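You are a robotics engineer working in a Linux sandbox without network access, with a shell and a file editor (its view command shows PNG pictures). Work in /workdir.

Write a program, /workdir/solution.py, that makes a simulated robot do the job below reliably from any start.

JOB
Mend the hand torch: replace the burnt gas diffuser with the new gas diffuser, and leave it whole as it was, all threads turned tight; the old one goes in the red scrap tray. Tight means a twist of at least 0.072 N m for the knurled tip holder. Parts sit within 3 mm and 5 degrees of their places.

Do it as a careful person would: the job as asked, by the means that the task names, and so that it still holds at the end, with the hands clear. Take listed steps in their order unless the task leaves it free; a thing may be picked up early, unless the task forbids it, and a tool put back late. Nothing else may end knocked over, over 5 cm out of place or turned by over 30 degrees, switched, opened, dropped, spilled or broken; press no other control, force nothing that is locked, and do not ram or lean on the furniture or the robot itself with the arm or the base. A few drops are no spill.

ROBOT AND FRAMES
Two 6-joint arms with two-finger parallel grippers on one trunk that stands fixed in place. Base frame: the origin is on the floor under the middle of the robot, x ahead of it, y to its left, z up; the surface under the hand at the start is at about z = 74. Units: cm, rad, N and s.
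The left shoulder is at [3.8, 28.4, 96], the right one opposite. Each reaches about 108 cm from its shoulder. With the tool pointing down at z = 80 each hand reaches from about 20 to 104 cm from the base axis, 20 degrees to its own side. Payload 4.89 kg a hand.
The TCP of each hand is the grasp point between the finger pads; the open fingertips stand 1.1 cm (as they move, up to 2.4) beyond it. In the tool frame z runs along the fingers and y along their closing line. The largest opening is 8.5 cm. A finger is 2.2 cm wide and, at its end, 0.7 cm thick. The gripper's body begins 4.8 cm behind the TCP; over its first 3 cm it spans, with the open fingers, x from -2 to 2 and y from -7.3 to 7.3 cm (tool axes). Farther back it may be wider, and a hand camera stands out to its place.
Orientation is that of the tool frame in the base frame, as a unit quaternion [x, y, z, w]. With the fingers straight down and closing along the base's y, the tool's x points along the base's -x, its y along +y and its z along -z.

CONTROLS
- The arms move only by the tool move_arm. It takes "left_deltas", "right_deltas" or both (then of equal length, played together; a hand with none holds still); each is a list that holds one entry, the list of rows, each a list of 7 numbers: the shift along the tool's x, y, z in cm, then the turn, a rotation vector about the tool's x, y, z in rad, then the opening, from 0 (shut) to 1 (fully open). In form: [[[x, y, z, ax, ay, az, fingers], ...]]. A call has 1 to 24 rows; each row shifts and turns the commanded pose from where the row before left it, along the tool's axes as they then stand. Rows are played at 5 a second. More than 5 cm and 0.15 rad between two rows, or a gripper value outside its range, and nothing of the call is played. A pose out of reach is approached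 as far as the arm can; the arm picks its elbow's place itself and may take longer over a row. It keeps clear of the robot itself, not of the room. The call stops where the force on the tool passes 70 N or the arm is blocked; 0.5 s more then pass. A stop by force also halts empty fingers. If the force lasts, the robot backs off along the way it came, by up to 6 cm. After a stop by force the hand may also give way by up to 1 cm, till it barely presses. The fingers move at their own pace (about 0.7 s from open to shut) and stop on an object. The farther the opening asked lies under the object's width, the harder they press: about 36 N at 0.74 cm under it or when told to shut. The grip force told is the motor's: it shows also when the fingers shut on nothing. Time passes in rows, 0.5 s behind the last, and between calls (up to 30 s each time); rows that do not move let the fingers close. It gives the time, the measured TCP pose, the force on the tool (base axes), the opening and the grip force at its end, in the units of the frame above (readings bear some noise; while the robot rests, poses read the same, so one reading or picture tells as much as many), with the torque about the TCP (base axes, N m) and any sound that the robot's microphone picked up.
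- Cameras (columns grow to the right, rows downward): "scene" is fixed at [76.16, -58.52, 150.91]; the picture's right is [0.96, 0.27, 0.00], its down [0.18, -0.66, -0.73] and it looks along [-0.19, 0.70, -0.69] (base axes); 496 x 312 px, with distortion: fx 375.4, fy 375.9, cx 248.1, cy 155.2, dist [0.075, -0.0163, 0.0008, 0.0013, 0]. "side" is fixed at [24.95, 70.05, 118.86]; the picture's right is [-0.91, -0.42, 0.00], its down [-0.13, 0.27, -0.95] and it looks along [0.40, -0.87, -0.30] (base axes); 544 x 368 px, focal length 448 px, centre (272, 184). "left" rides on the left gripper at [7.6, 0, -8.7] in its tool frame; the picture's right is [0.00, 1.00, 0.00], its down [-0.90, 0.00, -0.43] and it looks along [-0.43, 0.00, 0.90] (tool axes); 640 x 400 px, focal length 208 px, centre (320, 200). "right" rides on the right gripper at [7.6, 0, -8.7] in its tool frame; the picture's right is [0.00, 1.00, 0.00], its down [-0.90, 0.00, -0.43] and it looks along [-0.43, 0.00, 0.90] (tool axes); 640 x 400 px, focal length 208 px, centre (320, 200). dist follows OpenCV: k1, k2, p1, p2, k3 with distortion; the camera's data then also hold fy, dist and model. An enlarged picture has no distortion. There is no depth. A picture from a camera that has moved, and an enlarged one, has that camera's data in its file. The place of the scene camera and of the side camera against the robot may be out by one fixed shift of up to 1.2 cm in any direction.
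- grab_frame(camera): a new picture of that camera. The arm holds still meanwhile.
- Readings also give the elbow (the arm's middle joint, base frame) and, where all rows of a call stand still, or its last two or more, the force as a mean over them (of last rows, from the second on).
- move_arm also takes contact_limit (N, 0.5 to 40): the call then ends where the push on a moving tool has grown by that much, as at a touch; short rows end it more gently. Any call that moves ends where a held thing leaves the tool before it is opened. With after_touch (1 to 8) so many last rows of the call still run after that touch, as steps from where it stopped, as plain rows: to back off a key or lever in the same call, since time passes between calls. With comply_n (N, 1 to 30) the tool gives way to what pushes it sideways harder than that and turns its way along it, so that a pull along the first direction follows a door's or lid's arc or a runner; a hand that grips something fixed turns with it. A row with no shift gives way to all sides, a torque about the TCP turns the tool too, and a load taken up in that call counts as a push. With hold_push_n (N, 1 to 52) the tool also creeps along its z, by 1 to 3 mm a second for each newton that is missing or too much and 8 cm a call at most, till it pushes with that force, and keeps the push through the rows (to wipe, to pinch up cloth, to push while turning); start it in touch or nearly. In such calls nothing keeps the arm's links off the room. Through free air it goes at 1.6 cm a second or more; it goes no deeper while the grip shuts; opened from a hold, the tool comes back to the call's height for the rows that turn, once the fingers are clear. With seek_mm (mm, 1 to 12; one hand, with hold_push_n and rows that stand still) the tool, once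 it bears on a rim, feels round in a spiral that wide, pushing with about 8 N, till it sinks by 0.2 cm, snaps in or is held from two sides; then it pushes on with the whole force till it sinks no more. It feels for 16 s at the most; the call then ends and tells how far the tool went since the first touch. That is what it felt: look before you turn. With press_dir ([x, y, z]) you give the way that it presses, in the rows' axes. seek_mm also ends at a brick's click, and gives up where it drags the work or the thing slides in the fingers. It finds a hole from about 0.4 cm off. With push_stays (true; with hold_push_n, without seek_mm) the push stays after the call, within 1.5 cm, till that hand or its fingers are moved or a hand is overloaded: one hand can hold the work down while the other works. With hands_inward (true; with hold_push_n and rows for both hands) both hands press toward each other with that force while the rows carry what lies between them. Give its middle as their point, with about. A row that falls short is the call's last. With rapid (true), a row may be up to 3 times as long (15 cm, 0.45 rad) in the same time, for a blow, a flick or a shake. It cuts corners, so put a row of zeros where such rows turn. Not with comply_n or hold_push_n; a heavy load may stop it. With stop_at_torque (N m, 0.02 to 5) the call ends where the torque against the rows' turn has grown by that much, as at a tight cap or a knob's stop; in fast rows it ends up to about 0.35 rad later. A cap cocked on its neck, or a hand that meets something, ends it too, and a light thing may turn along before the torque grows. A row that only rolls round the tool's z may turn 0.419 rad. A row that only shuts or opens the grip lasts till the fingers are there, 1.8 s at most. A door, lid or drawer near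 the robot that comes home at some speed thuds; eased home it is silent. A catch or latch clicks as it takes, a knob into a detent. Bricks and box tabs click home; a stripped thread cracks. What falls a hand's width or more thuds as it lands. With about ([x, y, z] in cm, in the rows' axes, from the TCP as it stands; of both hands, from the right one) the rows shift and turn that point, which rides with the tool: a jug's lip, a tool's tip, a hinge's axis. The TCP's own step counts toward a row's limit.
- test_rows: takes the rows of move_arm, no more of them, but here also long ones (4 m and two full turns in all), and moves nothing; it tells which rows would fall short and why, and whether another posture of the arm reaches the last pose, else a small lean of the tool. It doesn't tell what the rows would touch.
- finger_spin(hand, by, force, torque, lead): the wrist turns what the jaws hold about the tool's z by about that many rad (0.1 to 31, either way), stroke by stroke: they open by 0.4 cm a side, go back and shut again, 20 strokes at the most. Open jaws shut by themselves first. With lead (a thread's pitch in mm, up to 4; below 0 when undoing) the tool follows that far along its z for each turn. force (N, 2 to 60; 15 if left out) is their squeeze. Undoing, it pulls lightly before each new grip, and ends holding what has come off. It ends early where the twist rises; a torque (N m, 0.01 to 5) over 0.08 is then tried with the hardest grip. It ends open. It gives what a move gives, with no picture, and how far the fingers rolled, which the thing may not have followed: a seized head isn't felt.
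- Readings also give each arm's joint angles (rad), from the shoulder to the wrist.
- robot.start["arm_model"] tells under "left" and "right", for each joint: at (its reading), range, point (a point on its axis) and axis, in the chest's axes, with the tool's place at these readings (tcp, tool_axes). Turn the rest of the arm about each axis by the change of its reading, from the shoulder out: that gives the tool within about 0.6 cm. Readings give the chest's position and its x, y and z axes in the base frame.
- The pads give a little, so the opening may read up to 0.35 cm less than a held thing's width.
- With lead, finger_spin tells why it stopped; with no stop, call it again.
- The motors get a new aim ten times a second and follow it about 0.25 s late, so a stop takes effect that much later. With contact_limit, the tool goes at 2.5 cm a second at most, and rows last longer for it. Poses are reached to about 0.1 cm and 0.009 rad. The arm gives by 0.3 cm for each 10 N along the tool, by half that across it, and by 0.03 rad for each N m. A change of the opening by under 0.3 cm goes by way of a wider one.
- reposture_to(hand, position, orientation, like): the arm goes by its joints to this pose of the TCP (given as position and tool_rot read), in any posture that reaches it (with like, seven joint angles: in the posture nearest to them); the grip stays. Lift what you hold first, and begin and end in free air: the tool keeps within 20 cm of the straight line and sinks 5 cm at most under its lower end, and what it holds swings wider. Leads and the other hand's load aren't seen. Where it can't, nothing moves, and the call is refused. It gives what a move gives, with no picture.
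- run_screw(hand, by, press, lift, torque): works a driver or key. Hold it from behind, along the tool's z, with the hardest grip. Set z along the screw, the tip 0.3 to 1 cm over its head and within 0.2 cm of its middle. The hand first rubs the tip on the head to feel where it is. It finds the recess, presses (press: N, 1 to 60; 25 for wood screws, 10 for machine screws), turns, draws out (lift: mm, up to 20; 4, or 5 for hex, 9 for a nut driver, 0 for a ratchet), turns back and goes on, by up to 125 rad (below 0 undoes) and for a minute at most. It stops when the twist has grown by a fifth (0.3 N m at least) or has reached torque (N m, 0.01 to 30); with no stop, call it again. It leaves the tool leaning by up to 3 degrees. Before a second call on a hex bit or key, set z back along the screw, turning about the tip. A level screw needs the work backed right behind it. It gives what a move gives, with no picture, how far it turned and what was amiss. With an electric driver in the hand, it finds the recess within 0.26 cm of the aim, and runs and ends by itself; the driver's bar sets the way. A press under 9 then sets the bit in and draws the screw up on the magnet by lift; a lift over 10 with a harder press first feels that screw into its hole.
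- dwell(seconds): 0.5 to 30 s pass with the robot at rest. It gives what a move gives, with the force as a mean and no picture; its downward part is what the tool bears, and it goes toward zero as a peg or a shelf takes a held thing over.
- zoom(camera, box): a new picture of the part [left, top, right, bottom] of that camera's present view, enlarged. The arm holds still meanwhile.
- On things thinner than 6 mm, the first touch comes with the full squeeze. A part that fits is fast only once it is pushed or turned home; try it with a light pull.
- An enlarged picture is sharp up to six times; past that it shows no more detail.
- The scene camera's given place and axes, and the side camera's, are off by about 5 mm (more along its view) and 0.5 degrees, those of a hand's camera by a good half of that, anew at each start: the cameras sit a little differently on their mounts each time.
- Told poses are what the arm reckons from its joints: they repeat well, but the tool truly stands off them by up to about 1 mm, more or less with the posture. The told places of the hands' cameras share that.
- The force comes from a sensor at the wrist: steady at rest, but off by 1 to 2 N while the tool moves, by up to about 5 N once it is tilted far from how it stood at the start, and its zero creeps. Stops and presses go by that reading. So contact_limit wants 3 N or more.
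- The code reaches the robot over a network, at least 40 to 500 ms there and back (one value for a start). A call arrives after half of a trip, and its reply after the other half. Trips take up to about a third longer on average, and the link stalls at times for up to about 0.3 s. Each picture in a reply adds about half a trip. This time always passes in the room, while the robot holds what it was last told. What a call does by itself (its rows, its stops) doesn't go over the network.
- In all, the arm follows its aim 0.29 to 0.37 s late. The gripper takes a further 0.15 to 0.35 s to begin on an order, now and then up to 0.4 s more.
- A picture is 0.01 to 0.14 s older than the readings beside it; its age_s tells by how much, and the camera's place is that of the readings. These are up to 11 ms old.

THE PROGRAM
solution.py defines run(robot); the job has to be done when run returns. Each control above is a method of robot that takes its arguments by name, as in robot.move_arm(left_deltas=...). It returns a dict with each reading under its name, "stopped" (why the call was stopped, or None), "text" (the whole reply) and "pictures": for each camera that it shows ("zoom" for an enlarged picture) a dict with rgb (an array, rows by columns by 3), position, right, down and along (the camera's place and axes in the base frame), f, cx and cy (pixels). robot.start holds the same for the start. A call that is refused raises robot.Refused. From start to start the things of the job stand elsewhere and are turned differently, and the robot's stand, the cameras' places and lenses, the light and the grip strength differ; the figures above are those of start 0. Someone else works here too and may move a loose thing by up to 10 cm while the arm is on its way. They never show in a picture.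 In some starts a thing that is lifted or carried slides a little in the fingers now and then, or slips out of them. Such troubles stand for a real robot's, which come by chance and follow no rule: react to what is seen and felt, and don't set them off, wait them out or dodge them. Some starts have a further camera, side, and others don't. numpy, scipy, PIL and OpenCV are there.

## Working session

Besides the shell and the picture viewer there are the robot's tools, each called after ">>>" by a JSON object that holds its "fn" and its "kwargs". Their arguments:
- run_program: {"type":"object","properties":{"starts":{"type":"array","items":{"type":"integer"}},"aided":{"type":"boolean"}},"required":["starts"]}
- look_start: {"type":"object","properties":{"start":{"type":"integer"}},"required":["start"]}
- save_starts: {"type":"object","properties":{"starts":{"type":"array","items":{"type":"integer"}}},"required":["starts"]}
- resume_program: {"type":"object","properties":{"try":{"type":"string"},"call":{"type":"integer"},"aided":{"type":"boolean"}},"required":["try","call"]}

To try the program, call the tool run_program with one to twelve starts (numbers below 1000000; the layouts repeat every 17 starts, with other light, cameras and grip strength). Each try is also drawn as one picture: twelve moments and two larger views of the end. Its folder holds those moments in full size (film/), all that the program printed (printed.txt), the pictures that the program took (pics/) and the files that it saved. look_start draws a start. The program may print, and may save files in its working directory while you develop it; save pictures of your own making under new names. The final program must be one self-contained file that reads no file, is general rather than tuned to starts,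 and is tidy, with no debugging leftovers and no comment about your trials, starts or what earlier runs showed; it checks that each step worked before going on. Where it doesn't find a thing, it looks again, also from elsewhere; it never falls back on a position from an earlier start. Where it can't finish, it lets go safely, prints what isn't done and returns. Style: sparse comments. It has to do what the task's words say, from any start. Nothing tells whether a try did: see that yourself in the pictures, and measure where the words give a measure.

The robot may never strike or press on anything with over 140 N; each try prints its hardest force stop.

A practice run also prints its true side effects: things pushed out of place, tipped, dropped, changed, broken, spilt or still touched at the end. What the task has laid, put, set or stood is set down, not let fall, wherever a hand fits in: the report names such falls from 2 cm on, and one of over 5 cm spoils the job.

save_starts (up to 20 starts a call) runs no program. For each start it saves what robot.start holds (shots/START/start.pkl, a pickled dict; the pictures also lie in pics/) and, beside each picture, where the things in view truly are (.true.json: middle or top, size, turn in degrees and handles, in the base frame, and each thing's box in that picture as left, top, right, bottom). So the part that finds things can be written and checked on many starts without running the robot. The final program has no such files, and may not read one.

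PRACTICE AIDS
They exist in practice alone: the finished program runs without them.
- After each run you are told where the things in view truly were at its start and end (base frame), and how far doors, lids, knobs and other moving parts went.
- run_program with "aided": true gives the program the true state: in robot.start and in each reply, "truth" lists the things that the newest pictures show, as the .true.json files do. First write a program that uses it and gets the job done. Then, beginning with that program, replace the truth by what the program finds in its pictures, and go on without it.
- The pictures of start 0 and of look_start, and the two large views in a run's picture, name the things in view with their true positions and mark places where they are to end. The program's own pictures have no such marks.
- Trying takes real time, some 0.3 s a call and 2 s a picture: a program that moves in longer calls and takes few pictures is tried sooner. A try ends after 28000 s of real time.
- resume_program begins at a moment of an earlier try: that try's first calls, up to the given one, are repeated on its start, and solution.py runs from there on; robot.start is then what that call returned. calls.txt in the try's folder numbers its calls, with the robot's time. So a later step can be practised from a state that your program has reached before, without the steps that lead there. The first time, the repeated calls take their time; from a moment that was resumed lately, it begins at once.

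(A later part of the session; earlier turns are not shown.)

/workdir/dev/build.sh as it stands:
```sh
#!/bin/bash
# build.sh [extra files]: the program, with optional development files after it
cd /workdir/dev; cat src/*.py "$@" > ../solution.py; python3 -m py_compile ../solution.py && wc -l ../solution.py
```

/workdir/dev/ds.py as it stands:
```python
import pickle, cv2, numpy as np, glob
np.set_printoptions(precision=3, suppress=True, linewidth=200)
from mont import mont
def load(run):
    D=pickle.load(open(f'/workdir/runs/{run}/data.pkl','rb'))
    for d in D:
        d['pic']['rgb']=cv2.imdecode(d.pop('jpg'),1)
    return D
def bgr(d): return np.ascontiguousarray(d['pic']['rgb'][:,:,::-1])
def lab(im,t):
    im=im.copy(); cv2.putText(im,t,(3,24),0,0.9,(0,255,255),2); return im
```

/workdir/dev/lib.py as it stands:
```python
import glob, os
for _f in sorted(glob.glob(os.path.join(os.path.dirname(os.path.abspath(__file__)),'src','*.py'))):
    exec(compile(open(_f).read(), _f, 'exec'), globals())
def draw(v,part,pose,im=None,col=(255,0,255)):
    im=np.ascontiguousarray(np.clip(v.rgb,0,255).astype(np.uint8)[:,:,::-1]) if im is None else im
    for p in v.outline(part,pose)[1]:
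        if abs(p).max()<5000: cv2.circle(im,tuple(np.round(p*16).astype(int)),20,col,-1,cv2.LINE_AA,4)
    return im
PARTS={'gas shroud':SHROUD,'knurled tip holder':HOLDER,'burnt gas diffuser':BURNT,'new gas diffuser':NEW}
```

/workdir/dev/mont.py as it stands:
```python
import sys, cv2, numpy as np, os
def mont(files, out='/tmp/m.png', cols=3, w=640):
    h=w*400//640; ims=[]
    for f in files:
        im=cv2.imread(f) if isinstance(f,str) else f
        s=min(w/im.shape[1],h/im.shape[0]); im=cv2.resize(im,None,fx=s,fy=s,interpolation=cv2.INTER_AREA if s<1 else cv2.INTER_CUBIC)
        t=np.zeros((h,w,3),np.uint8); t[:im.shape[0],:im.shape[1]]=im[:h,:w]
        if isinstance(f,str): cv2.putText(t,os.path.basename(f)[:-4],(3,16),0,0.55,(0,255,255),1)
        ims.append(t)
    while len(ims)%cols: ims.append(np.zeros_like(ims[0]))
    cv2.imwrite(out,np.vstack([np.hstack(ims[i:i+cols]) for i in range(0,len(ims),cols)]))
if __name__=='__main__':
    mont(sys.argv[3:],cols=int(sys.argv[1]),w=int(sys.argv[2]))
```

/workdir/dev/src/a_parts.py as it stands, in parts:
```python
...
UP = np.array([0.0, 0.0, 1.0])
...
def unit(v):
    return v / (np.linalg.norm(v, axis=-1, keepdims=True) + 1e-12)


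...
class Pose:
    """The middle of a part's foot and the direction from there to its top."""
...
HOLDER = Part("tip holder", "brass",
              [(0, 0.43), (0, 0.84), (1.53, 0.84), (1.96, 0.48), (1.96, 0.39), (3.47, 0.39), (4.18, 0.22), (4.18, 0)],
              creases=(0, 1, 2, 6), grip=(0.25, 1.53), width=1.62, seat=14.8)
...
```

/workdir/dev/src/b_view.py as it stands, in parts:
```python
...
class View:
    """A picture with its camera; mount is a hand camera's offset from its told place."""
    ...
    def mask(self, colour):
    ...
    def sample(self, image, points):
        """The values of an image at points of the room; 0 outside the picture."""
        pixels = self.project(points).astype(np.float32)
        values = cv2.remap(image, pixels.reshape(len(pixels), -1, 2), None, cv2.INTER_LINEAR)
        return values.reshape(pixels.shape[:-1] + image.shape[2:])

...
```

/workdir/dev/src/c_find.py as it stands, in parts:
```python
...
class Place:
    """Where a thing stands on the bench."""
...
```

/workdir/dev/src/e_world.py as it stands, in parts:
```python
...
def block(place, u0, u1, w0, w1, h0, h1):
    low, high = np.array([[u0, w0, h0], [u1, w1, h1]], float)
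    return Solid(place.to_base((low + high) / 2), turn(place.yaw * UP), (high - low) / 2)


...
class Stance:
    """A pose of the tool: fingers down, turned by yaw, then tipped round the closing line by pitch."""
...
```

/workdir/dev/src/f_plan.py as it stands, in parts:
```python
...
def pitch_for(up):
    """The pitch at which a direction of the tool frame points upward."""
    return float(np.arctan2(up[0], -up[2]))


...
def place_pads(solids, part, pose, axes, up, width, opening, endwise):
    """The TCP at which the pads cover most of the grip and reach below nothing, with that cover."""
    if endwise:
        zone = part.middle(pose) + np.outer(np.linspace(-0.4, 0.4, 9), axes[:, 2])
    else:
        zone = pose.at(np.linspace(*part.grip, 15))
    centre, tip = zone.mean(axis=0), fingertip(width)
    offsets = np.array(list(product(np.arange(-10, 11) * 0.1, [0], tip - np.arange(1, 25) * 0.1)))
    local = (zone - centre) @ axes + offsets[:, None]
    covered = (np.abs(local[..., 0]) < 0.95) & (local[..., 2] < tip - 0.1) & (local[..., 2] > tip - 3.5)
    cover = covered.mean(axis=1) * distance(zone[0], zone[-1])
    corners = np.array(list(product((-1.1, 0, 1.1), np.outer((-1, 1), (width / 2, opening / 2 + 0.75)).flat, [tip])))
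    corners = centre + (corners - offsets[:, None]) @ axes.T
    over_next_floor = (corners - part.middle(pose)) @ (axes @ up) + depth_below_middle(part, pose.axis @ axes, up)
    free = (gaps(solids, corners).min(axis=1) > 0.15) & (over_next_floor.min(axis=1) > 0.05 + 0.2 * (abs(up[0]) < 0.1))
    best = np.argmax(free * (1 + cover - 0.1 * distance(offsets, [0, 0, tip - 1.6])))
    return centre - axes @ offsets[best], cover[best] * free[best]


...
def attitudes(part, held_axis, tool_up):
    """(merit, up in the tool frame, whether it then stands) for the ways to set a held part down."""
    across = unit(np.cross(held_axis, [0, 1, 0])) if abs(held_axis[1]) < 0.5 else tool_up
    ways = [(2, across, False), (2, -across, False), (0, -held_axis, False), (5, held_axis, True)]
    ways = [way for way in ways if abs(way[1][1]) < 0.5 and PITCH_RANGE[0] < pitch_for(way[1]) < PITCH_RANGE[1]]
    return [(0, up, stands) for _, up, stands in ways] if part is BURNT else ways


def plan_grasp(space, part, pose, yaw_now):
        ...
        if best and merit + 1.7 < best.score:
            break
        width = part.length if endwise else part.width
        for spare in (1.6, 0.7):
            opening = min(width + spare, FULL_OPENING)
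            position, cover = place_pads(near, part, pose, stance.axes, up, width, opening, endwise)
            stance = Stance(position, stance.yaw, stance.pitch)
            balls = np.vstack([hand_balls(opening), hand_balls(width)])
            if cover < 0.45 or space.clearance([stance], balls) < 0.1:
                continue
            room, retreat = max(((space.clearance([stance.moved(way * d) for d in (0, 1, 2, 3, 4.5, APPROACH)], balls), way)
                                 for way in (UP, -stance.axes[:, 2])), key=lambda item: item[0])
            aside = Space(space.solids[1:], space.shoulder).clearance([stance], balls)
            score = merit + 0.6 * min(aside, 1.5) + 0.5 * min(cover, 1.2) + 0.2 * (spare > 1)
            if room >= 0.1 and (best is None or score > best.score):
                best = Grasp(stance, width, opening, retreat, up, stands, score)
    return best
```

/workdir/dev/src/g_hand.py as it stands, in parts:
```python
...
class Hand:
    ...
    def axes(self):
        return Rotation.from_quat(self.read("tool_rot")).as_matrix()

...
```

```bash
cd /workdir/dev; python3 - <<'E'
from ds import *
from lib import *
sol=[block(Place(74*UP,0),0,200,-200,200,-10,0)]
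for ax,m in ((np.array([-1.,0,0]),.84),(unit(np.array([-1.,0,-.2])),.56),(unit(np.array([-1.,0,.06])),.95)):
  pose=Pose(np.array([60,-10,74+m])-2.1*ax,ax)
  for yaw,pitch in ((0,-.62),(0,-.7),(0,-.79),(0,-.95),(np.pi,.79),(np.pi,.95)):
    st=Stance(np.zeros(3),yaw,pitch)
    for merit,up,stands in attitudes(HOLDER,ax@st.axes,st.axes[2]):
        if stands: print(ax,yaw,pitch,pitch_for(up),place_pads(sol,HOLDER,pose,st.axes,up,1.62,3.2,False))
E
```

```text
[-1.  0.  0.] 0 -0.62 0.9507963267948966 (array([ 59.069, -10.   ,  76.118]), np.float64(0.0))
[-1.  0.  0.] 0 -0.7 0.8707963267948967 (array([ 58.974, -10.   ,  75.943]), np.float64(0.0))
[-1.  0.  0.] 0 -0.79 0.7807963267948966 (array([ 58.884, -10.   ,  75.737]), np.float64(0.0))
[-1.  0.  0.] 0 -0.95 0.6207963267948967 (array([ 58.771, -10.   ,  75.355]), np.float64(0.0))
[-1.  0.  0.] 3.141592653589793 0.79 -0.7807963267948966 (array([ 60.292, -10.   ,  77.158]), np.float64(0.0))
[-1.  0.  0.] 3.141592653589793 0.95 -0.6207963267948967 (array([ 59.934, -10.   ,  76.982]), np.float64(0.0))
[-0.981  0.    -0.196] 0 -0.95 0.8181918866447775 (array([ 58.747, -10.   ,  75.312]), np.float64(0.0))
[-0.998  0.     0.06 ] 0 -0.62 0.8908681716736886 (array([ 59.067, -10.   ,  76.155]), np.float64(0.0))
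[-0.998  0.     0.06 ] 0 -0.7 0.8108681716736889 (array([ 58.972, -10.   ,  75.98 ]), np.float64(0.0))
[-0.998  0.     0.06 ] 0 -0.79 0.7208681716736887 (array([ 58.882, -10.   ,  75.775]), np.float64(0.0))
[-0.998  0.     0.06 ] 0 -0.95 0.5608681716736889 (array([ 59.525, -10.   ,  76.45 ]), np.float64(0.5973333333327384))
[-0.998  0.     0.06 ] 3.141592653589793 0.79 -0.7208681716736887 (array([ 60.289, -10.   ,  77.195]), np.float64(0.0))
[-0.998  0.     0.06 ] 3.141592653589793 0.95 -0.5608681716736889 (array([ 59.525, -10.   ,  76.45 ]), np.float64(0.5973333333327384))
```

```bash
cd /workdir/dev; sed -i 's/offsets = np.array(list(product(np.arange(-10, 11) \* 0.1, \[0\], tip - np.arange(1, 25) \* 0.1)))/offsets = np.array(list(product(np.arange(-10, 11) * 0.1, [0], tip - np.arange(-6, 40) * 0.05)))/; s/if cover < 0.45/if cover < 0.4/' src/f_plan.py; python3 - <<'E'
from ds import *
from lib import *
sol=[block(Place(74*UP,0),0,200,-200,200,-10,0)]
for ax,m in ((np.array([-1.,0,0]),.84),(unit(np.array([-1.,0,-.2])),.6),(unit(np.array([-1.,0,.06])),.95)):
  pose=Pose(np.array([60,-10,74+m])-2.1*ax,ax)
  for yaw,pitch in ((0,-.62),(0,-.7),(0,-.79),(0,-.95),(np.pi,.79),(np.pi,.95)):
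    st=Stance(np.zeros(3),yaw,pitch)
    for merit,up,stands in attitudes(HOLDER,ax@st.axes,st.axes[2]):
        if stands: print(ax,yaw,pitch,pitch_for(up),place_pads(sol,HOLDER,pose,st.axes,up,1.62,3.2,False))
E
./build.sh debug.py
```

```text
[-1.  0.  0.] 0 -0.62 0.9507963267948966 (array([ 59.714, -10.   ,  76.763]), np.float64(0.426666666666667))
[-1.  0.  0.] 0 -0.7 0.8707963267948967 (array([ 59.642, -10.   ,  76.701]), np.float64(0.426666666666667))
[-1.  0.  0.] 0 -0.79 0.7807963267948966 (array([ 59.552, -10.   ,  76.624]), np.float64(0.426666666666667))
[-1.  0.  0.] 0 -0.95 0.6207963267948967 (array([ 59.445, -10.   ,  76.471]), np.float64(0.5120000000000005))
[-1.  0.  0.] 3.141592653589793 0.79 -0.7807963267948966 (array([ 59.552, -10.   ,  76.624]), np.float64(0.426666666666667))
[-1.  0.  0.] 3.141592653589793 0.95 -0.6207963267948967 (array([ 59.445, -10.   ,  76.471]), np.float64(0.5120000000000005))
[-0.981  0.    -0.196] 0 -0.95 0.8181918866447775 (array([ 59.201, -10.   ,  76.503]), np.float64(0.2559999999997486))
[-0.998  0.     0.06 ] 0 -0.62 0.8908681716736886 (array([ 59.741, -10.   ,  76.76 ]), np.float64(0.5119999999994901))
[-0.998  0.     0.06 ] 0 -0.7 0.8108681716736889 (array([ 59.672, -10.   ,  76.701]), np.float64(0.5119999999994901))
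[-0.998  0.     0.06 ] 0 -0.79 0.7208681716736887 (array([ 59.585, -10.   ,  76.626]), np.float64(0.5119999999994901))
[-0.998  0.     0.06 ] 0 -0.95 0.5608681716736889 (array([ 59.525, -10.   ,  76.45 ]), np.float64(0.5973333333327384))
[-0.998  0.     0.06 ] 3.141592653589793 0.79 -0.7208681716736887 (array([ 59.585, -10.   ,  76.626]), np.float64(0.5119999999994901))
[-0.998  0.     0.06 ] 3.141592653589793 0.95 -0.5608681716736889 (array([ 59.525, -10.   ,  76.45 ]), np.float64(0.5973333333327384))
1486 ../solution.py
```

>>> {"fn": "run_program", "kwargs": {"starts": [8], "aided": true}}

```text
start 8: the program ran to its end; ended at 656 s after 266 calls; force stops 0; side effects: none; picture: runs/013_start8/film.png
truly, at the start (base frame, cm): new gas diffuser middle [80.6, -13.4, 75.0], turned -159.0 degrees; gas shroud middle [70.5, 0.0, 89.2], turned -90.0 degrees; red scrap tray top [58.7, 12.0, 74.4], turned -90.0 degrees; scrap tray middle [58.7, 12.0, 75.2], turned -90.0 degrees
truly, at the end (base frame, cm): new gas diffuser middle [70.5, -0.1, 87.8], turned -105.0 degrees; knurled tip holder middle [70.5, 0.0, 90.9], turned -38.0 degrees; gas shroud middle [71.9, -12.0, 78.0], turned -90.0 degrees; burnt gas diffuser middle [58.6, 11.9, 75.4], turned -90.0 degrees; red scrap tray top [58.7, 12.0, 74.4], turned -90.0 degrees
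n something, up to 81 N': '', 'hardest press of base, trunk or arm so far': '65 N', 'stops so far': 5, 'stopped in row 12 (right hand)': 'the arm was blocked; the commanded pose is now the measured one'}
Trouble: the hand met something.
[627 #248]   identify gas shroud [ 36.5  -56.    73.93] 0.41 [ 37.94 -58.76  75.32] [-1.    0.05  0.04]
[627 #249]   identify gas shroud [ 88.25 -47.25  73.93] 0.21 [ 85.41 -45.64  75.3 ] [ 0.85 -0.52 -0.02]
[627 #250]   identify gas shroud [ 40.5  -56.    73.93] 0.55 [ 41.86 -60.79  75.26] [ 1.   -0.01 -0.  ]
[627 #251]   identify gas shroud [ 48.   -56.    73.93] 0.33 [ 51.72 -59.99  75.32] [ 0.11 -0.99  0.02]
[627 #252]   identify gas shroud [ 58.   -56.    73.93] 0.35 [ 56.67 -56.88  75.27] [0.99 0.16 0.01]
[627 #253]   identify gas shroud [ 66.   -56.    73.93] 0.0 [ 70.36 -59.93  75.29] [ 0.06 -1.    0.02]
[635 #254]      move_arm {} p [ 45.83 -45.05  93.5 ] F [ 0.1 -1.   0.9] M [0.22 0.02 0.01] o 8.48 mething outside); the commanded pose is now the measured one [] {'the right forearm leant on something, up to 43 N': '', 'hardest press of base, trunk or arm so far': '65 N', 'stops so far': 6, 'stopped in row 12 (right hand)': 'the arm was blocked (forearm on something outside); the commanded pose is now the measured one'}
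Trouble: the hand met something.
[641 #258]   identify gas shroud [ 36.25 -56.    73.93] 0.5 [ 37.88 -58.65  75.22] [-0.99  0.11  0.  ]
[641 #259]   identify gas shroud [ 88.   -47.    73.93] 0.19 [ 82.96 -43.36  77.94] [-0. -0. -1.]
[641 #260]   identify gas shroud [ 40.5  -56.    73.93] 0.55 [ 41.9  -60.71  75.32] [ 1.   -0.01 -0.  ]
[641 #261]   identify gas shroud [ 58.5  -56.    73.93] 0.37 [ 56.67 -56.86  75.29] [0.99 0.16 0.01]
[641 #262]   identify gas shroud [ 48.25 -56.    73.93] 0.41 [ 46.08 -58.6   75.26] [-0.99  0.11  0.  ]
[641 #263]   identify gas shroud [ 64.75 -56.    73.93] 0.03 [ 60.69 -58.53  75.29] [-0.95 -0.3   0.01]
[650 #264]      move_arm {} p [ 45.62 -45.3   93.35] F [-0.4 -1.1  0.8] M [ 0.21 -0.07  0.01] o 8.48 mething outside); the commanded pose is now the measured one [] {'the right forearm leant on something, up to 37 N': '', 'hardest press of base, trunk or arm so far': '65 N', 'stops so far': 7, 'stopped in row 12 (right hand)': 'the arm was blocked (forearm on something outside); the commanded pose is now the measured one'}
Trouble: the hand met something.
Stopped, as a step failed too often. Not done: press the gas shroud on; check the scrap tray.
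[656 #266] cpu 60
```

```bash
cd /workdir; cut -c1-260 runs/013_start8/printed.txt | head -110
```

```text
[0 #0] STEP prepare
[3 #1]   place cradle [70.6 -0.2 74. ] 91 0.68
[3 #1]   place tray [59.  11.6 74. ] 270 0.75
[3 #1]   place peg plate [60.25 -9.15 74.  ] 90 0.91
[3 #1]   place leaflet [85.85 -2.   74.  ] -2 0.82
[35 #22] mount 5 [70.54 -0.06 93.13] [-0.11 -0.31 -0.59] [1.91 0.96 1.03] 0.011
[35 #22]   place cradle [70.2  -0.4  73.93] 89 0.72
[35 #22]   place tray [58.75 11.8  73.93] 269 0.91
[35 #22]   place peg plate [60.   -9.15 73.93] 90 1.0
[35 #22]   place leaflet [85.6  -2.25 73.93] -1 0.84
[42 #25]   identify new gas diffuser [ 59.   -56.    73.93] 0.0 [ 58.92 -56.36  74.91] [-0.98  0.2   0.  ]
[42 #26]   identify new gas diffuser [59.75 -2.25 74.73] 0.33 [60.14 -3.13 75.71] [ 0.1  -0.99 -0.1 ]
[42 #27]   identify new gas diffuser [ 85.75 -21.75  73.93] 0.37 [ 85.6  -21.98  74.91] [-0.07 -1.    0.03]
[42 #28]   identify new gas diffuser [ 80.75 -13.5   73.93] 0.89 [ 80.59 -13.5   74.93] [-0.  0.  1.]
[47 #30]   identify new gas diffuser [ 80.59 -13.5   73.93] 0.91 [ 80.62 -13.46  74.95] [-0. -0.  1.]
[50 #32]  triangulate new gas diffuser 0.76 [ 80.59 -13.46  74.89] [-0.  0.  1.] truth (array([ 80.6, -13.4,  75. ]), 0)
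[50 #32] located new gas diffuser [ 80.59 -13.46  74.89] [0. 0. 1.]
[50 #32] STEP <lambda>
[67 #41]  grip gas shroud True 2.76 26.4 at [70.47 -0.11 90.44] -0.01 -0.0 held [-0.05  0.    5.31]
[69 #42]      move_arm {'contact_limit': 30} p [70.43 -0.05 91.57] F [-0.1 -0.3 -1.3] M [ 0.04 -0.07  0.  ] o 2.76  ['heard: pop'] {}
[75 #45]  held gas shroud 0.86 shift [-0.06  0.09 -0.  ] axis [ 0.  0. -1.] was [-0. -0. -1.]
[81 #47]      move_arm {'contact_limit': 5.0} p [ 71.86 -12.1   79.23] F [-0.4  0.1  1.3] M [ 0.01 -0.09  0.01] o 2.76 ose now lies on the row's line, as far along as the tool got [] {'stopped in row 7 (right hand)': "the force on the tool changed by as much a
[81 #47]  release ('gas shroud', array([ 71.97, -12.05,  73.92]), array([0.  , 0.01, 1.  ])) F [-0.4  0.1  1.3]
[84 #49] STEP <lambda>
[100 #58]  grip tip holder True 1.64 28.3 at [70.46 -0.13 91.3 ] -0.01 0.01 held [-0.1   0.    2.57]
[167 #59]      finger_spin {'hand': 'right', 'force': 20, 'by': -31, 'lead': -1.25} p [70.5 -0.1 91.6] F [-1.  -0.3  0.5] M [ 0.07 -0.17 -0.01] o 2.52  [] {'fingers rolled': -15.533, 'strokes': 6}
[227 #60]      finger_spin {'hand': 'right', 'force': 20, 'by': -31, 'lead': -1.25} p [70.53 -0.11 92.39] F [-0.5  0.4  0.6] M [-0.03 -0.09 -0.02] o 1.64 it has come off its thread and is still held [] {'fingers rolled': -12.566, 'strokes': 5}
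[228 #61]  grip tip holder True 1.64 33.8 at [70.53 -0.11 92.39] 2.96 0.0 held [-0.1  -0.    2.57]
[239 #66]  held tip holder 0.81 shift [-0.09 -0.04  0.21] axis [ 0.01  0.   -1.  ] was [ 0.01  0.01 -1.  ]
[244 #68]      move_arm {'contact_limit': 5.0} p [77.96 -8.02 76.6 ] F [-0.6 -0.8  2. ] M [ 0.16 -0.09  0.  ] o 1.64 ose now lies on the row's line, as far along as the tool got [] {'stopped in row 7 (right hand)': "the force on the tool changed by as much as 
[244 #68]  release ('tip holder', array([77.99, -8.02, 74.03]), array([-0.  , -0.01,  1.  ])) F [-0.6 -0.8  2. ]
[247 #70] STEP scrap
[266 #80]  grip burnt gas diffuser True 1.96 26.9 at [70.57 -0.06 89.44] 0.0 0.0 held [0.03 0.   2.71]
[274 #84]   place tray [58.6  11.85 73.93] 90 0.91
[276 #86]  held burnt gas diffuser 0.82 shift [-0.01  0.06  0.16] axis [ 0.02 -0.   -1.  ] was [ 0. -0. -1.]
[283 #89]      move_arm {'contact_limit': 5.0} p [58.79 11.84 77.07] F [-0.6 -0.2  2. ] M [ 0.06 -0.08  0.01] o 1.96 ose now lies on the row's line, as far along as the tool got [] {'stopped in row 7 (right hand)': "the force on the tool changed by as much as 
[283 #89]  release ('burnt gas diffuser', array([58.61, 11.9 , 74.36]), array([ 0.  , -0.01,  1.  ])) F [-0.6 -0.2  2. ]
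[287 #93]   place tray [58.6  11.85 73.93] 90 0.93
[290 #95]   identify burnt gas diffuser [58.61 11.9  74.33] 0.9 [58.69 11.9  75.32] [-0.  0.  1.]
[293 #97]  triangulate burnt gas diffuser 0.88 [58.68 11.9  75.31] [-0.  0.  1.] truth (array([58.6, 11.9, 75.4]), 0)
[293 #97] located burnt gas diffuser [58.68 11.9  75.31] [0. 0. 1.]
[293 #97] STEP fit_diffuser
[298 #99]   identify new gas diffuser [ 80.59 -13.46  73.93] 0.92 [ 80.57 -13.43  74.97] [-0.  0.  1.]
[300 #101]  triangulate new gas diffuser 0.9 [ 80.59 -13.45  74.92] [-0.  0.  1.] truth (array([ 80.6, -13.4,  75. ]), 0)
[300 #101] located new gas diffuser [ 80.59 -13.45  74.92] [0. 0. 1.]
Trouble: the new gas diffuser is no longer where it was.
[313 #109]   identify new gas diffuser [ 80.59 -13.45  73.93] 0.0 [ 82.   -13.85  74.91] [-0.52  0.86 -0.03]
[316 #112]   identify new gas diffuser [ 59.75 -56.    73.93] 0.0 [ 58.92 -56.44  74.91] [-0.98  0.2   0.  ]
[316 #113]   identify new gas diffuser [59.75 -2.25 74.73] 0.32 [60.16 -3.15 75.71] [-0.12  0.99  0.09]
[316 #114]   identify new gas diffuser [ 74.25 -16.5   73.93] 0.85 [ 74.05 -16.56  74.91] [ 0. -0.  1.]
[320 #116]   identify new gas diffuser [ 74.05 -16.56  73.93] 0.9 [ 74.06 -16.51  74.94] [-0. -0.  1.]
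[323 #118]  triangulate new gas diffuser 0.86 [ 74.05 -16.51  74.92] [-0.  0.  1.] truth (array([ 74.1, -16.5,  75. ]), 0)
[323 #118] located new gas diffuser [ 74.05 -16.51  74.92] [0. 0. 1.]
[333 #124]  grip new gas diffuser True 1.92 27.3 at [ 74.1  -16.49  76.56] -1.05 -0.01 held [ 0.02 -0.    2.64]
[341 #128]  held new gas diffuser 0.76 shift [ 0.05  0.01 -0.17] axis [ 0.05  0.   -1.  ] was [-0.01 -0.   -1.  ]
[350 #133]      move_arm {'contact_limit': 5.0} p [70.57 -0.1  91.24] F [ 0.1 -0.5  0.7] M [ 0.08 -0.03  0.  ] o 1.92 ose now lies on the row's line, as far along as the tool got [] {'stopped in row 9 (right hand)': "the force on the tool changed by as much as
[357 #134]      move_arm {'hold_push_n': 10, 'seek_mm': 4} p [70.51 -0.21 89.31] F [0.2 0.1 1.5] M [ 0.1  -0.11 -0.01] o 1.88 d from two sides; the commanded pose is now the measured one [] {'the right tool went since the first touch': [-0.04, -0.13, -0.07], '
[357 #134]  release ('new gas diffuser', array([70.51, -0.17, 86.67]), array([-0.  , -0.01,  1.  ])) F [0.2 0.1 1.5]
[366 #141]   confirm new gas diffuser [70.5  -0.15 86.73] [np.float64(0.83), np.float64(0.83)]
[366 #141]   confirm new gas diffuser [70.49 -0.15 86.73] [np.float64(0.83), np.float64(0.83)]
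[366 #141]   confirm new gas diffuser [70.5  -0.15 87.37] [np.float64(0.41), np.float64(0.42)]
[366 #141] STEP fit_holder
[370 #143]   identify tip holder [77.98 -8.03 73.93] 0.78 [78.   -7.92 76.03] [0. 0. 1.]
[372 #145]  triangulate tip holder 0.73 [78.01 -7.92 76.05] [0. 0. 1.] truth (array([78. , -7.9, 76.1]), 0)
[372 #145] located tip holder [78.01 -7.92 76.05] [0. 0. 1.]
[382 #150]  grip tip holder True 1.64 28.5 at [78.03 -7.92 76.64] -0.01 -0.0 held [0.03 0.   2.68]
[389 #154]  held tip holder 0.82 shift [-0.04  0.04  0.1 ] axis [-0.  0. -1.] was [-0. -0. -1.]
[398 #159]      move_arm {'contact_limit': 5.0} p [70.57 -0.12 91.99] F [ 0.1 -1.3  2.1] M [0.18 0.02 0.03] o 1.64 ose now lies on the row's line, as far along as the tool got [] {'stopped in row 5 (right hand)': "the force on the tool changed by as much as wa
[398 #159]  release ('tip holder', array([70.51, -0.08, 89.31]), array([-0.,  0.,  1.])) F [ 0.1 -1.3  2.1]
[410 #168]  grip tip holder True 1.64 28.0 at [70.52 -0.09 91.88] 0.0 0.0 held [-0.02  0.    2.65]
[474 #169]      finger_spin {'hand': 'right', 'force': 20, 'by': 31, 'lead': 1.25, 'torque': 0.11} p [70.54 -0.07 91.55] F [ 0.3 -0.4  1.3] M [0.1  0.04 0.01] o 2.52  [] {'fingers rolled': 17.977, 'strokes': 7}
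[519 #170]      finger_spin {'hand': 'right', 'force': 20, 'by': 31, 'lead': 1.25, 'torque': 0.11} p [70.51 -0.11 91.41] F [-0.8 -1.2  1.3] M [ 0.2  -0.1   0.01] o 2.52 the twist at the wrist rose to the torque asked for [] {'fingers rolled': 7.103, 'strokes':
[519 #170]  release None F [-0.8 -1.2  1.3]
[529 #177]   confirm tip holder [70.51 -0.08 88.76] [np.float64(0.78), np.float64(0.78)]
[529 #177]   confirm tip holder [70.51 -0.08 88.77] [np.float64(0.78), np.float64(0.76)]
[529 #177]   confirm tip holder [70.51 -0.08 89.21] [np.float64(0.44), np.float64(0.4)]
[529 #177] STEP fit_shroud
[533 #179]   identify gas shroud [ 71.98 -12.02  73.93] 0.0 [ 71.92 -12.07  77.94] [-0.  0.  1.]
[536 #182]   identify gas shroud [ 60.   -56.    73.93] 0.29 [ 61.22 -60.28  75.28] [ 0.98 -0.2  -0.  ]
[536 #183]   identify gas shroud [105.75 -45.5   73.93] 0.18 [101.84 -43.06  77.95] [ 0.01 -0.   -1.  ]
[536 #184]   identify gas shroud [ 74.5  -56.    73.93] 0.14 [ 76.27 -56.62  75.29] [-1.   -0.04 -0.04]
[536 #185]   identify gas shroud [ 78.   -56.    73.93] 0.0 [ 82.23 -59.56  75.29] [ 0.    1.   -0.01]
[536 #186]   identify gas shroud [105.75 -56.    73.93] 0.32 [105.25 -54.16  75.27] [ 0.7   0.71 -0.01]
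[536 #187]   identify gas shroud [103.   -56.    73.93] 0.14 [107.16 -59.75  77.94] [ 0. -0.  1.]
[543 #190]   identify gas shroud [ 65.75 -56.    73.93] 0.18 [ 65.46 -56.48  75.3 ] [ 1. -0.  0.]
[543 #191]   identify gas shroud [105.75 -56.    73.93] 0.31 [109.6  -59.84  75.31] [-0.76 -0.65  0.  ]
[543 #192]   identify gas shroud [ 86.   -21.5   73.93] 0.4 [ 90.35 -18.09  75.29] [-0.2  -0.97  0.16]
[543 #193]   identify gas shroud [87.   17.75 73.93] 0.3 [88.33 14.58 75.32] [ 0.12  0.99 -0.04]
[543 #194]   identify gas shroud [59.75 -3.   74.73] 0.0 [58.48 -1.56 76.09] [-1.    0.01  0.08]
[543 #195]   identify gas shroud [86.75 13.25 73.93] 0.3 [89.61 12.88 75.29] [ 0.43 -0.9   0.02]
[551 #198]   identify gas shroud [ 36.5  -56.    73.93] 0.45 [ 38.2  -58.66  75.26] [-0.99  0.1  -0.01]
[551 #199]   identify gas shroud [ 88.5  -47.25  73.93] 0.21 [ 85.57 -45.55  75.3 ] [ 0.85 -0.52 -0.01]
[551 #200]   identify gas shroud [ 40.25 -56.    73.93] 0.54 [ 41.89 -60.7   75.33] [ 1.   -0.01 -0.  ]
[551 #201]   identify gas shroud [ 48.   -56.    73.93] 0.44 [ 46.25 -58.58  75.33] [-0.99  0.11 -0.  ]
[551 #202]   identify gas shroud [ 58.   -56.    73.93] 0.26 [ 56.54 -56.65  75.29] [-0.99 -0.07 -0.09]
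[551 #203]   identify gas shroud [ 65.75 -56.    73.93] 0.0 [ 70.41 -59.93  75.3 ] [ 0.08 -1.   -0.  ]
[560 #204]      move_arm {} p [ 45.61 -46.43  93.5 ] F [-0.3 -0.6  0.8] M [ 0.12 -0.03 -0.01] o 8.48 mething outside); the commanded pose is now the measured one [] {'the right forearm leant on something, up to 40 N': '', 'stops so far': 1, 'stopped in row 12 
Trouble: the hand met something.
[566 #208]   identify gas shroud [ 36.5  -56.    73.93] 0.5 [ 38.03 -58.61  75.27] [-0.99  0.11  0.  ]
[566 #209]   identify gas shroud [ 88.25 -47.25  73.93] 0.2 [ 82.99 -44.17  77.92] [-0.01 -0.    1.  ]
[566 #210]   identify gas shroud [ 40.5  -56.    73.93] 0.54 [ 41.86 -60.79  75.24] [ 1.   -0.01  0.  ]
[566 #211]   identify gas shroud [ 48.25 -56.    73.93] 0.44 [ 46.25 -58.6   75.33] [-0.99  0.1   0.  ]
[566 #212]   identify gas shroud [ 59.   -56.    73.93] 0.25 [ 56.55 -56.63  75.28] [-0.99 -0.07 -0.09]
[566 #213]   identify gas shroud [ 85.75 -21.5   73.93] 0.39 [ 88.29 -19.2   75.3 ] [ 0.05  1.   -0.02]
[575 #214]      move_arm {} p [ 45.96 -45.32  93.7 ] F [ 0.1 -1.4  1.3] M [0.25 0.01 0.  ] o 8.48 mething outside); the commanded pose is now the measured one [] {'the right forearm leant on something, up to 42 N': '', 'hardest press of base, trunk or arm so f
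Trouble: the hand met something.
[581 #218]   identify gas shroud [ 36.5  -56.    73.93] 0.42 [ 37.95 -58.83  75.25] [-1.    0.04  0.04]
[581 #219]   identify gas shroud [ 88.   -47.    73.93] 0.21 [ 85.15 -45.46  75.28] [ 0.85 -0.52 -0.03]
[581 #220]   identify gas shroud [ 40.5  -56.    73.93] 0.54 [ 41.84 -60.87  75.23] [ 1.   -0.01  0.  ]
[581 #221]   identify gas shroud [ 48.   -56.    73.93] 0.32 [ 51.74 -59.96  75.31] [ 0.11 -0.99  0.02]
```

View /workdir/runs/013_start8/film.png

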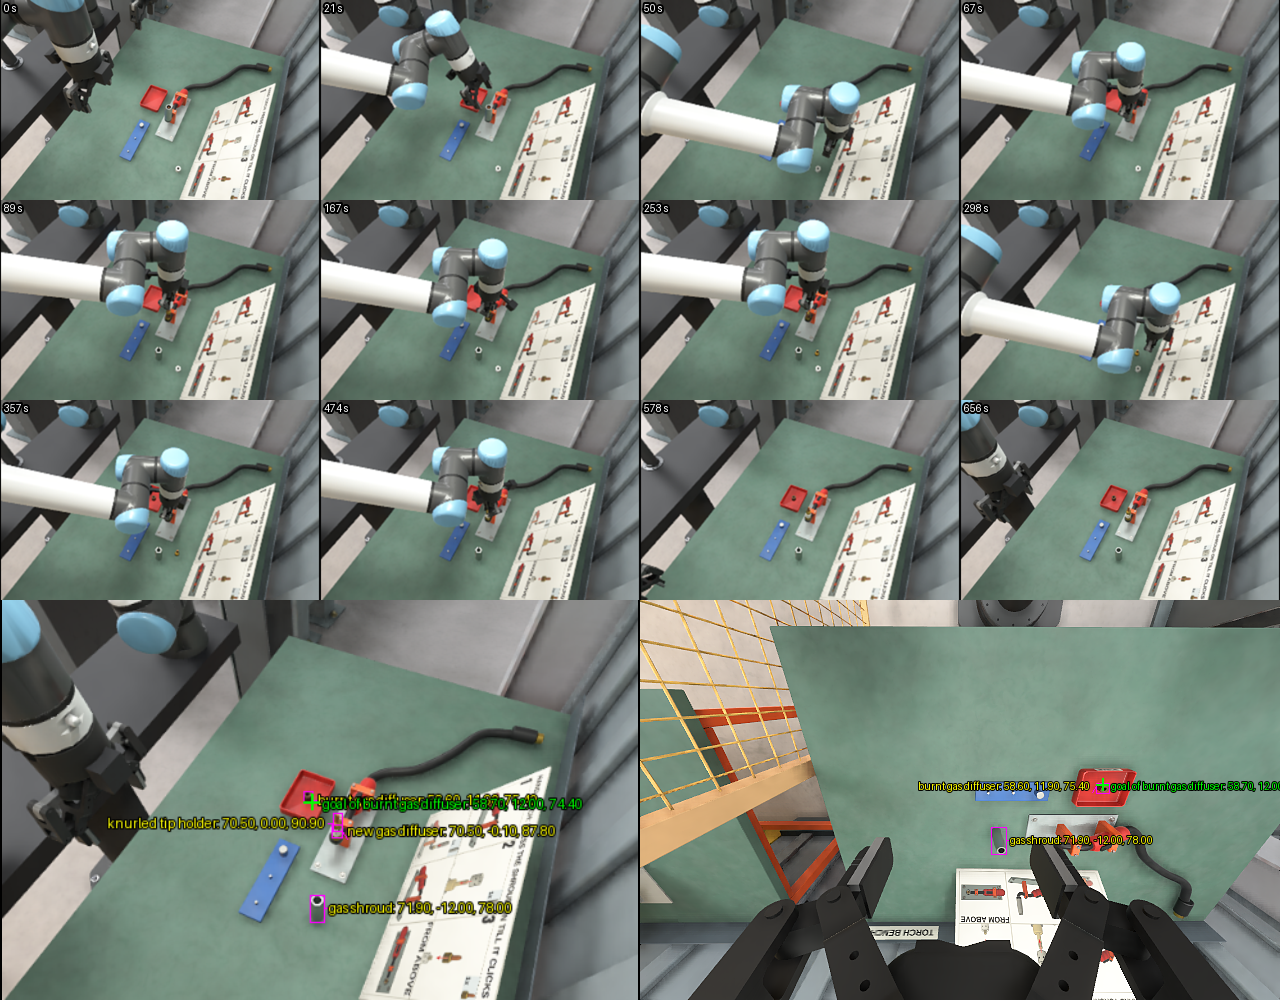

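```bash
cd /workdir; ls runs/013_start8/pics | head -30 | tr '\n' ' '; python3 dev/mont.py 4 480 $(ls runs/013_start8/pics/*zoom*.png | head -8) runs/013_start8/d128_held.jpg runs/013_start8/d179_id.jpg runs/013_start8/d086_held.jpg runs/013_start8/d154_held.jpg; cp /tmp/m.png /tmp/m1.png; cd dev; python3 - <<'E'
from ds import *
from lib import *
ims=[]
grid=np.stack(np.meshgrid(np.arange(70,-90,-.4),np.arange(115,15,-.4),[74.]),-1)[:,:,0][...,[1,0,2]]
for i in range(17):
    s=pickle.load(open(f'/workdir/shots/{i}/start.pkl','rb')); V=[View(s['pictures'][c]) for c in ('right','left')]
    m=np.max([v.sample(v.mask('bench'),grid) for v in V],0)>.5
    m=cv2.morphologyEx(m.astype(np.uint8),cv2.MORPH_OPEN,np.ones((9,9))); n,L=cv2.connectedComponents(m); k=L[np.argmin(abs(grid[:,0,0]-36)),np.argmin(abs(grid[0,:,1]-0))]; P=grid[L==k]
    print(i,P.min(0)[:2].round(),P.max(0)[:2].round(),end=' | ')
    im=np.clip(V[0].sample(V[0].rgb,grid),0,255).astype(np.uint8)[:,:,::-1].copy(); ims.append(lab(cv2.imread(f'/workdir/shots/{i}/pics/000_right.png')[:,:400],str(i)))
mont(ims,cols=6,w=320)
E
```

```text
000_left.json 000_left.png 000_right.json 000_right.png 000_scene.json 000_scene.png 000_side.json 000_side.png 004_right.json 004_right.png 006_right.json 006_right.png 008_right.json 008_right.png 011_zoom.json 011_zoom.png 013_zoom.json 013_zoom.png 015_zoom.json 015_zoom.png 018_zoom.json 018_zoom.png 020_zoom.json 020_zoom.png 024_zoom.json 024_zoom.png 026_zoom.json 026_zoom.png 029_right.json 029_right.png 0 [ 25. -56.] [105.  64.] | 1 [ 31. -61.] [101.  59.] | 2 [ 28. -61.] [110.  59.] | 3 [ 30. -62.] [109.  58.] | 4 [ 26. -56.] [101.  64.] | 5 [ 28. -62.] [106.  58.] | 6 [ 27. -61.] [110.  59.] | 7 [ 33. -56.] [115.  65.] | 8 [ 30. -56.] [111.  64.] | 9 [ 28. -57.] [101.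  64.] | 10 [ 31. -61.] [105.  59.] | 11 [ 33. -56.] [115.  64.] | 12 [ 33. -56.] [115.  64.] | 13 [ 33. -62.] [106.  59.] | 14 [ 26. -62.] [101.  59.] | 15 [ 23. -66.] [105.  54.] | 16 [ 25. -56.] [100.  64.] | 
```

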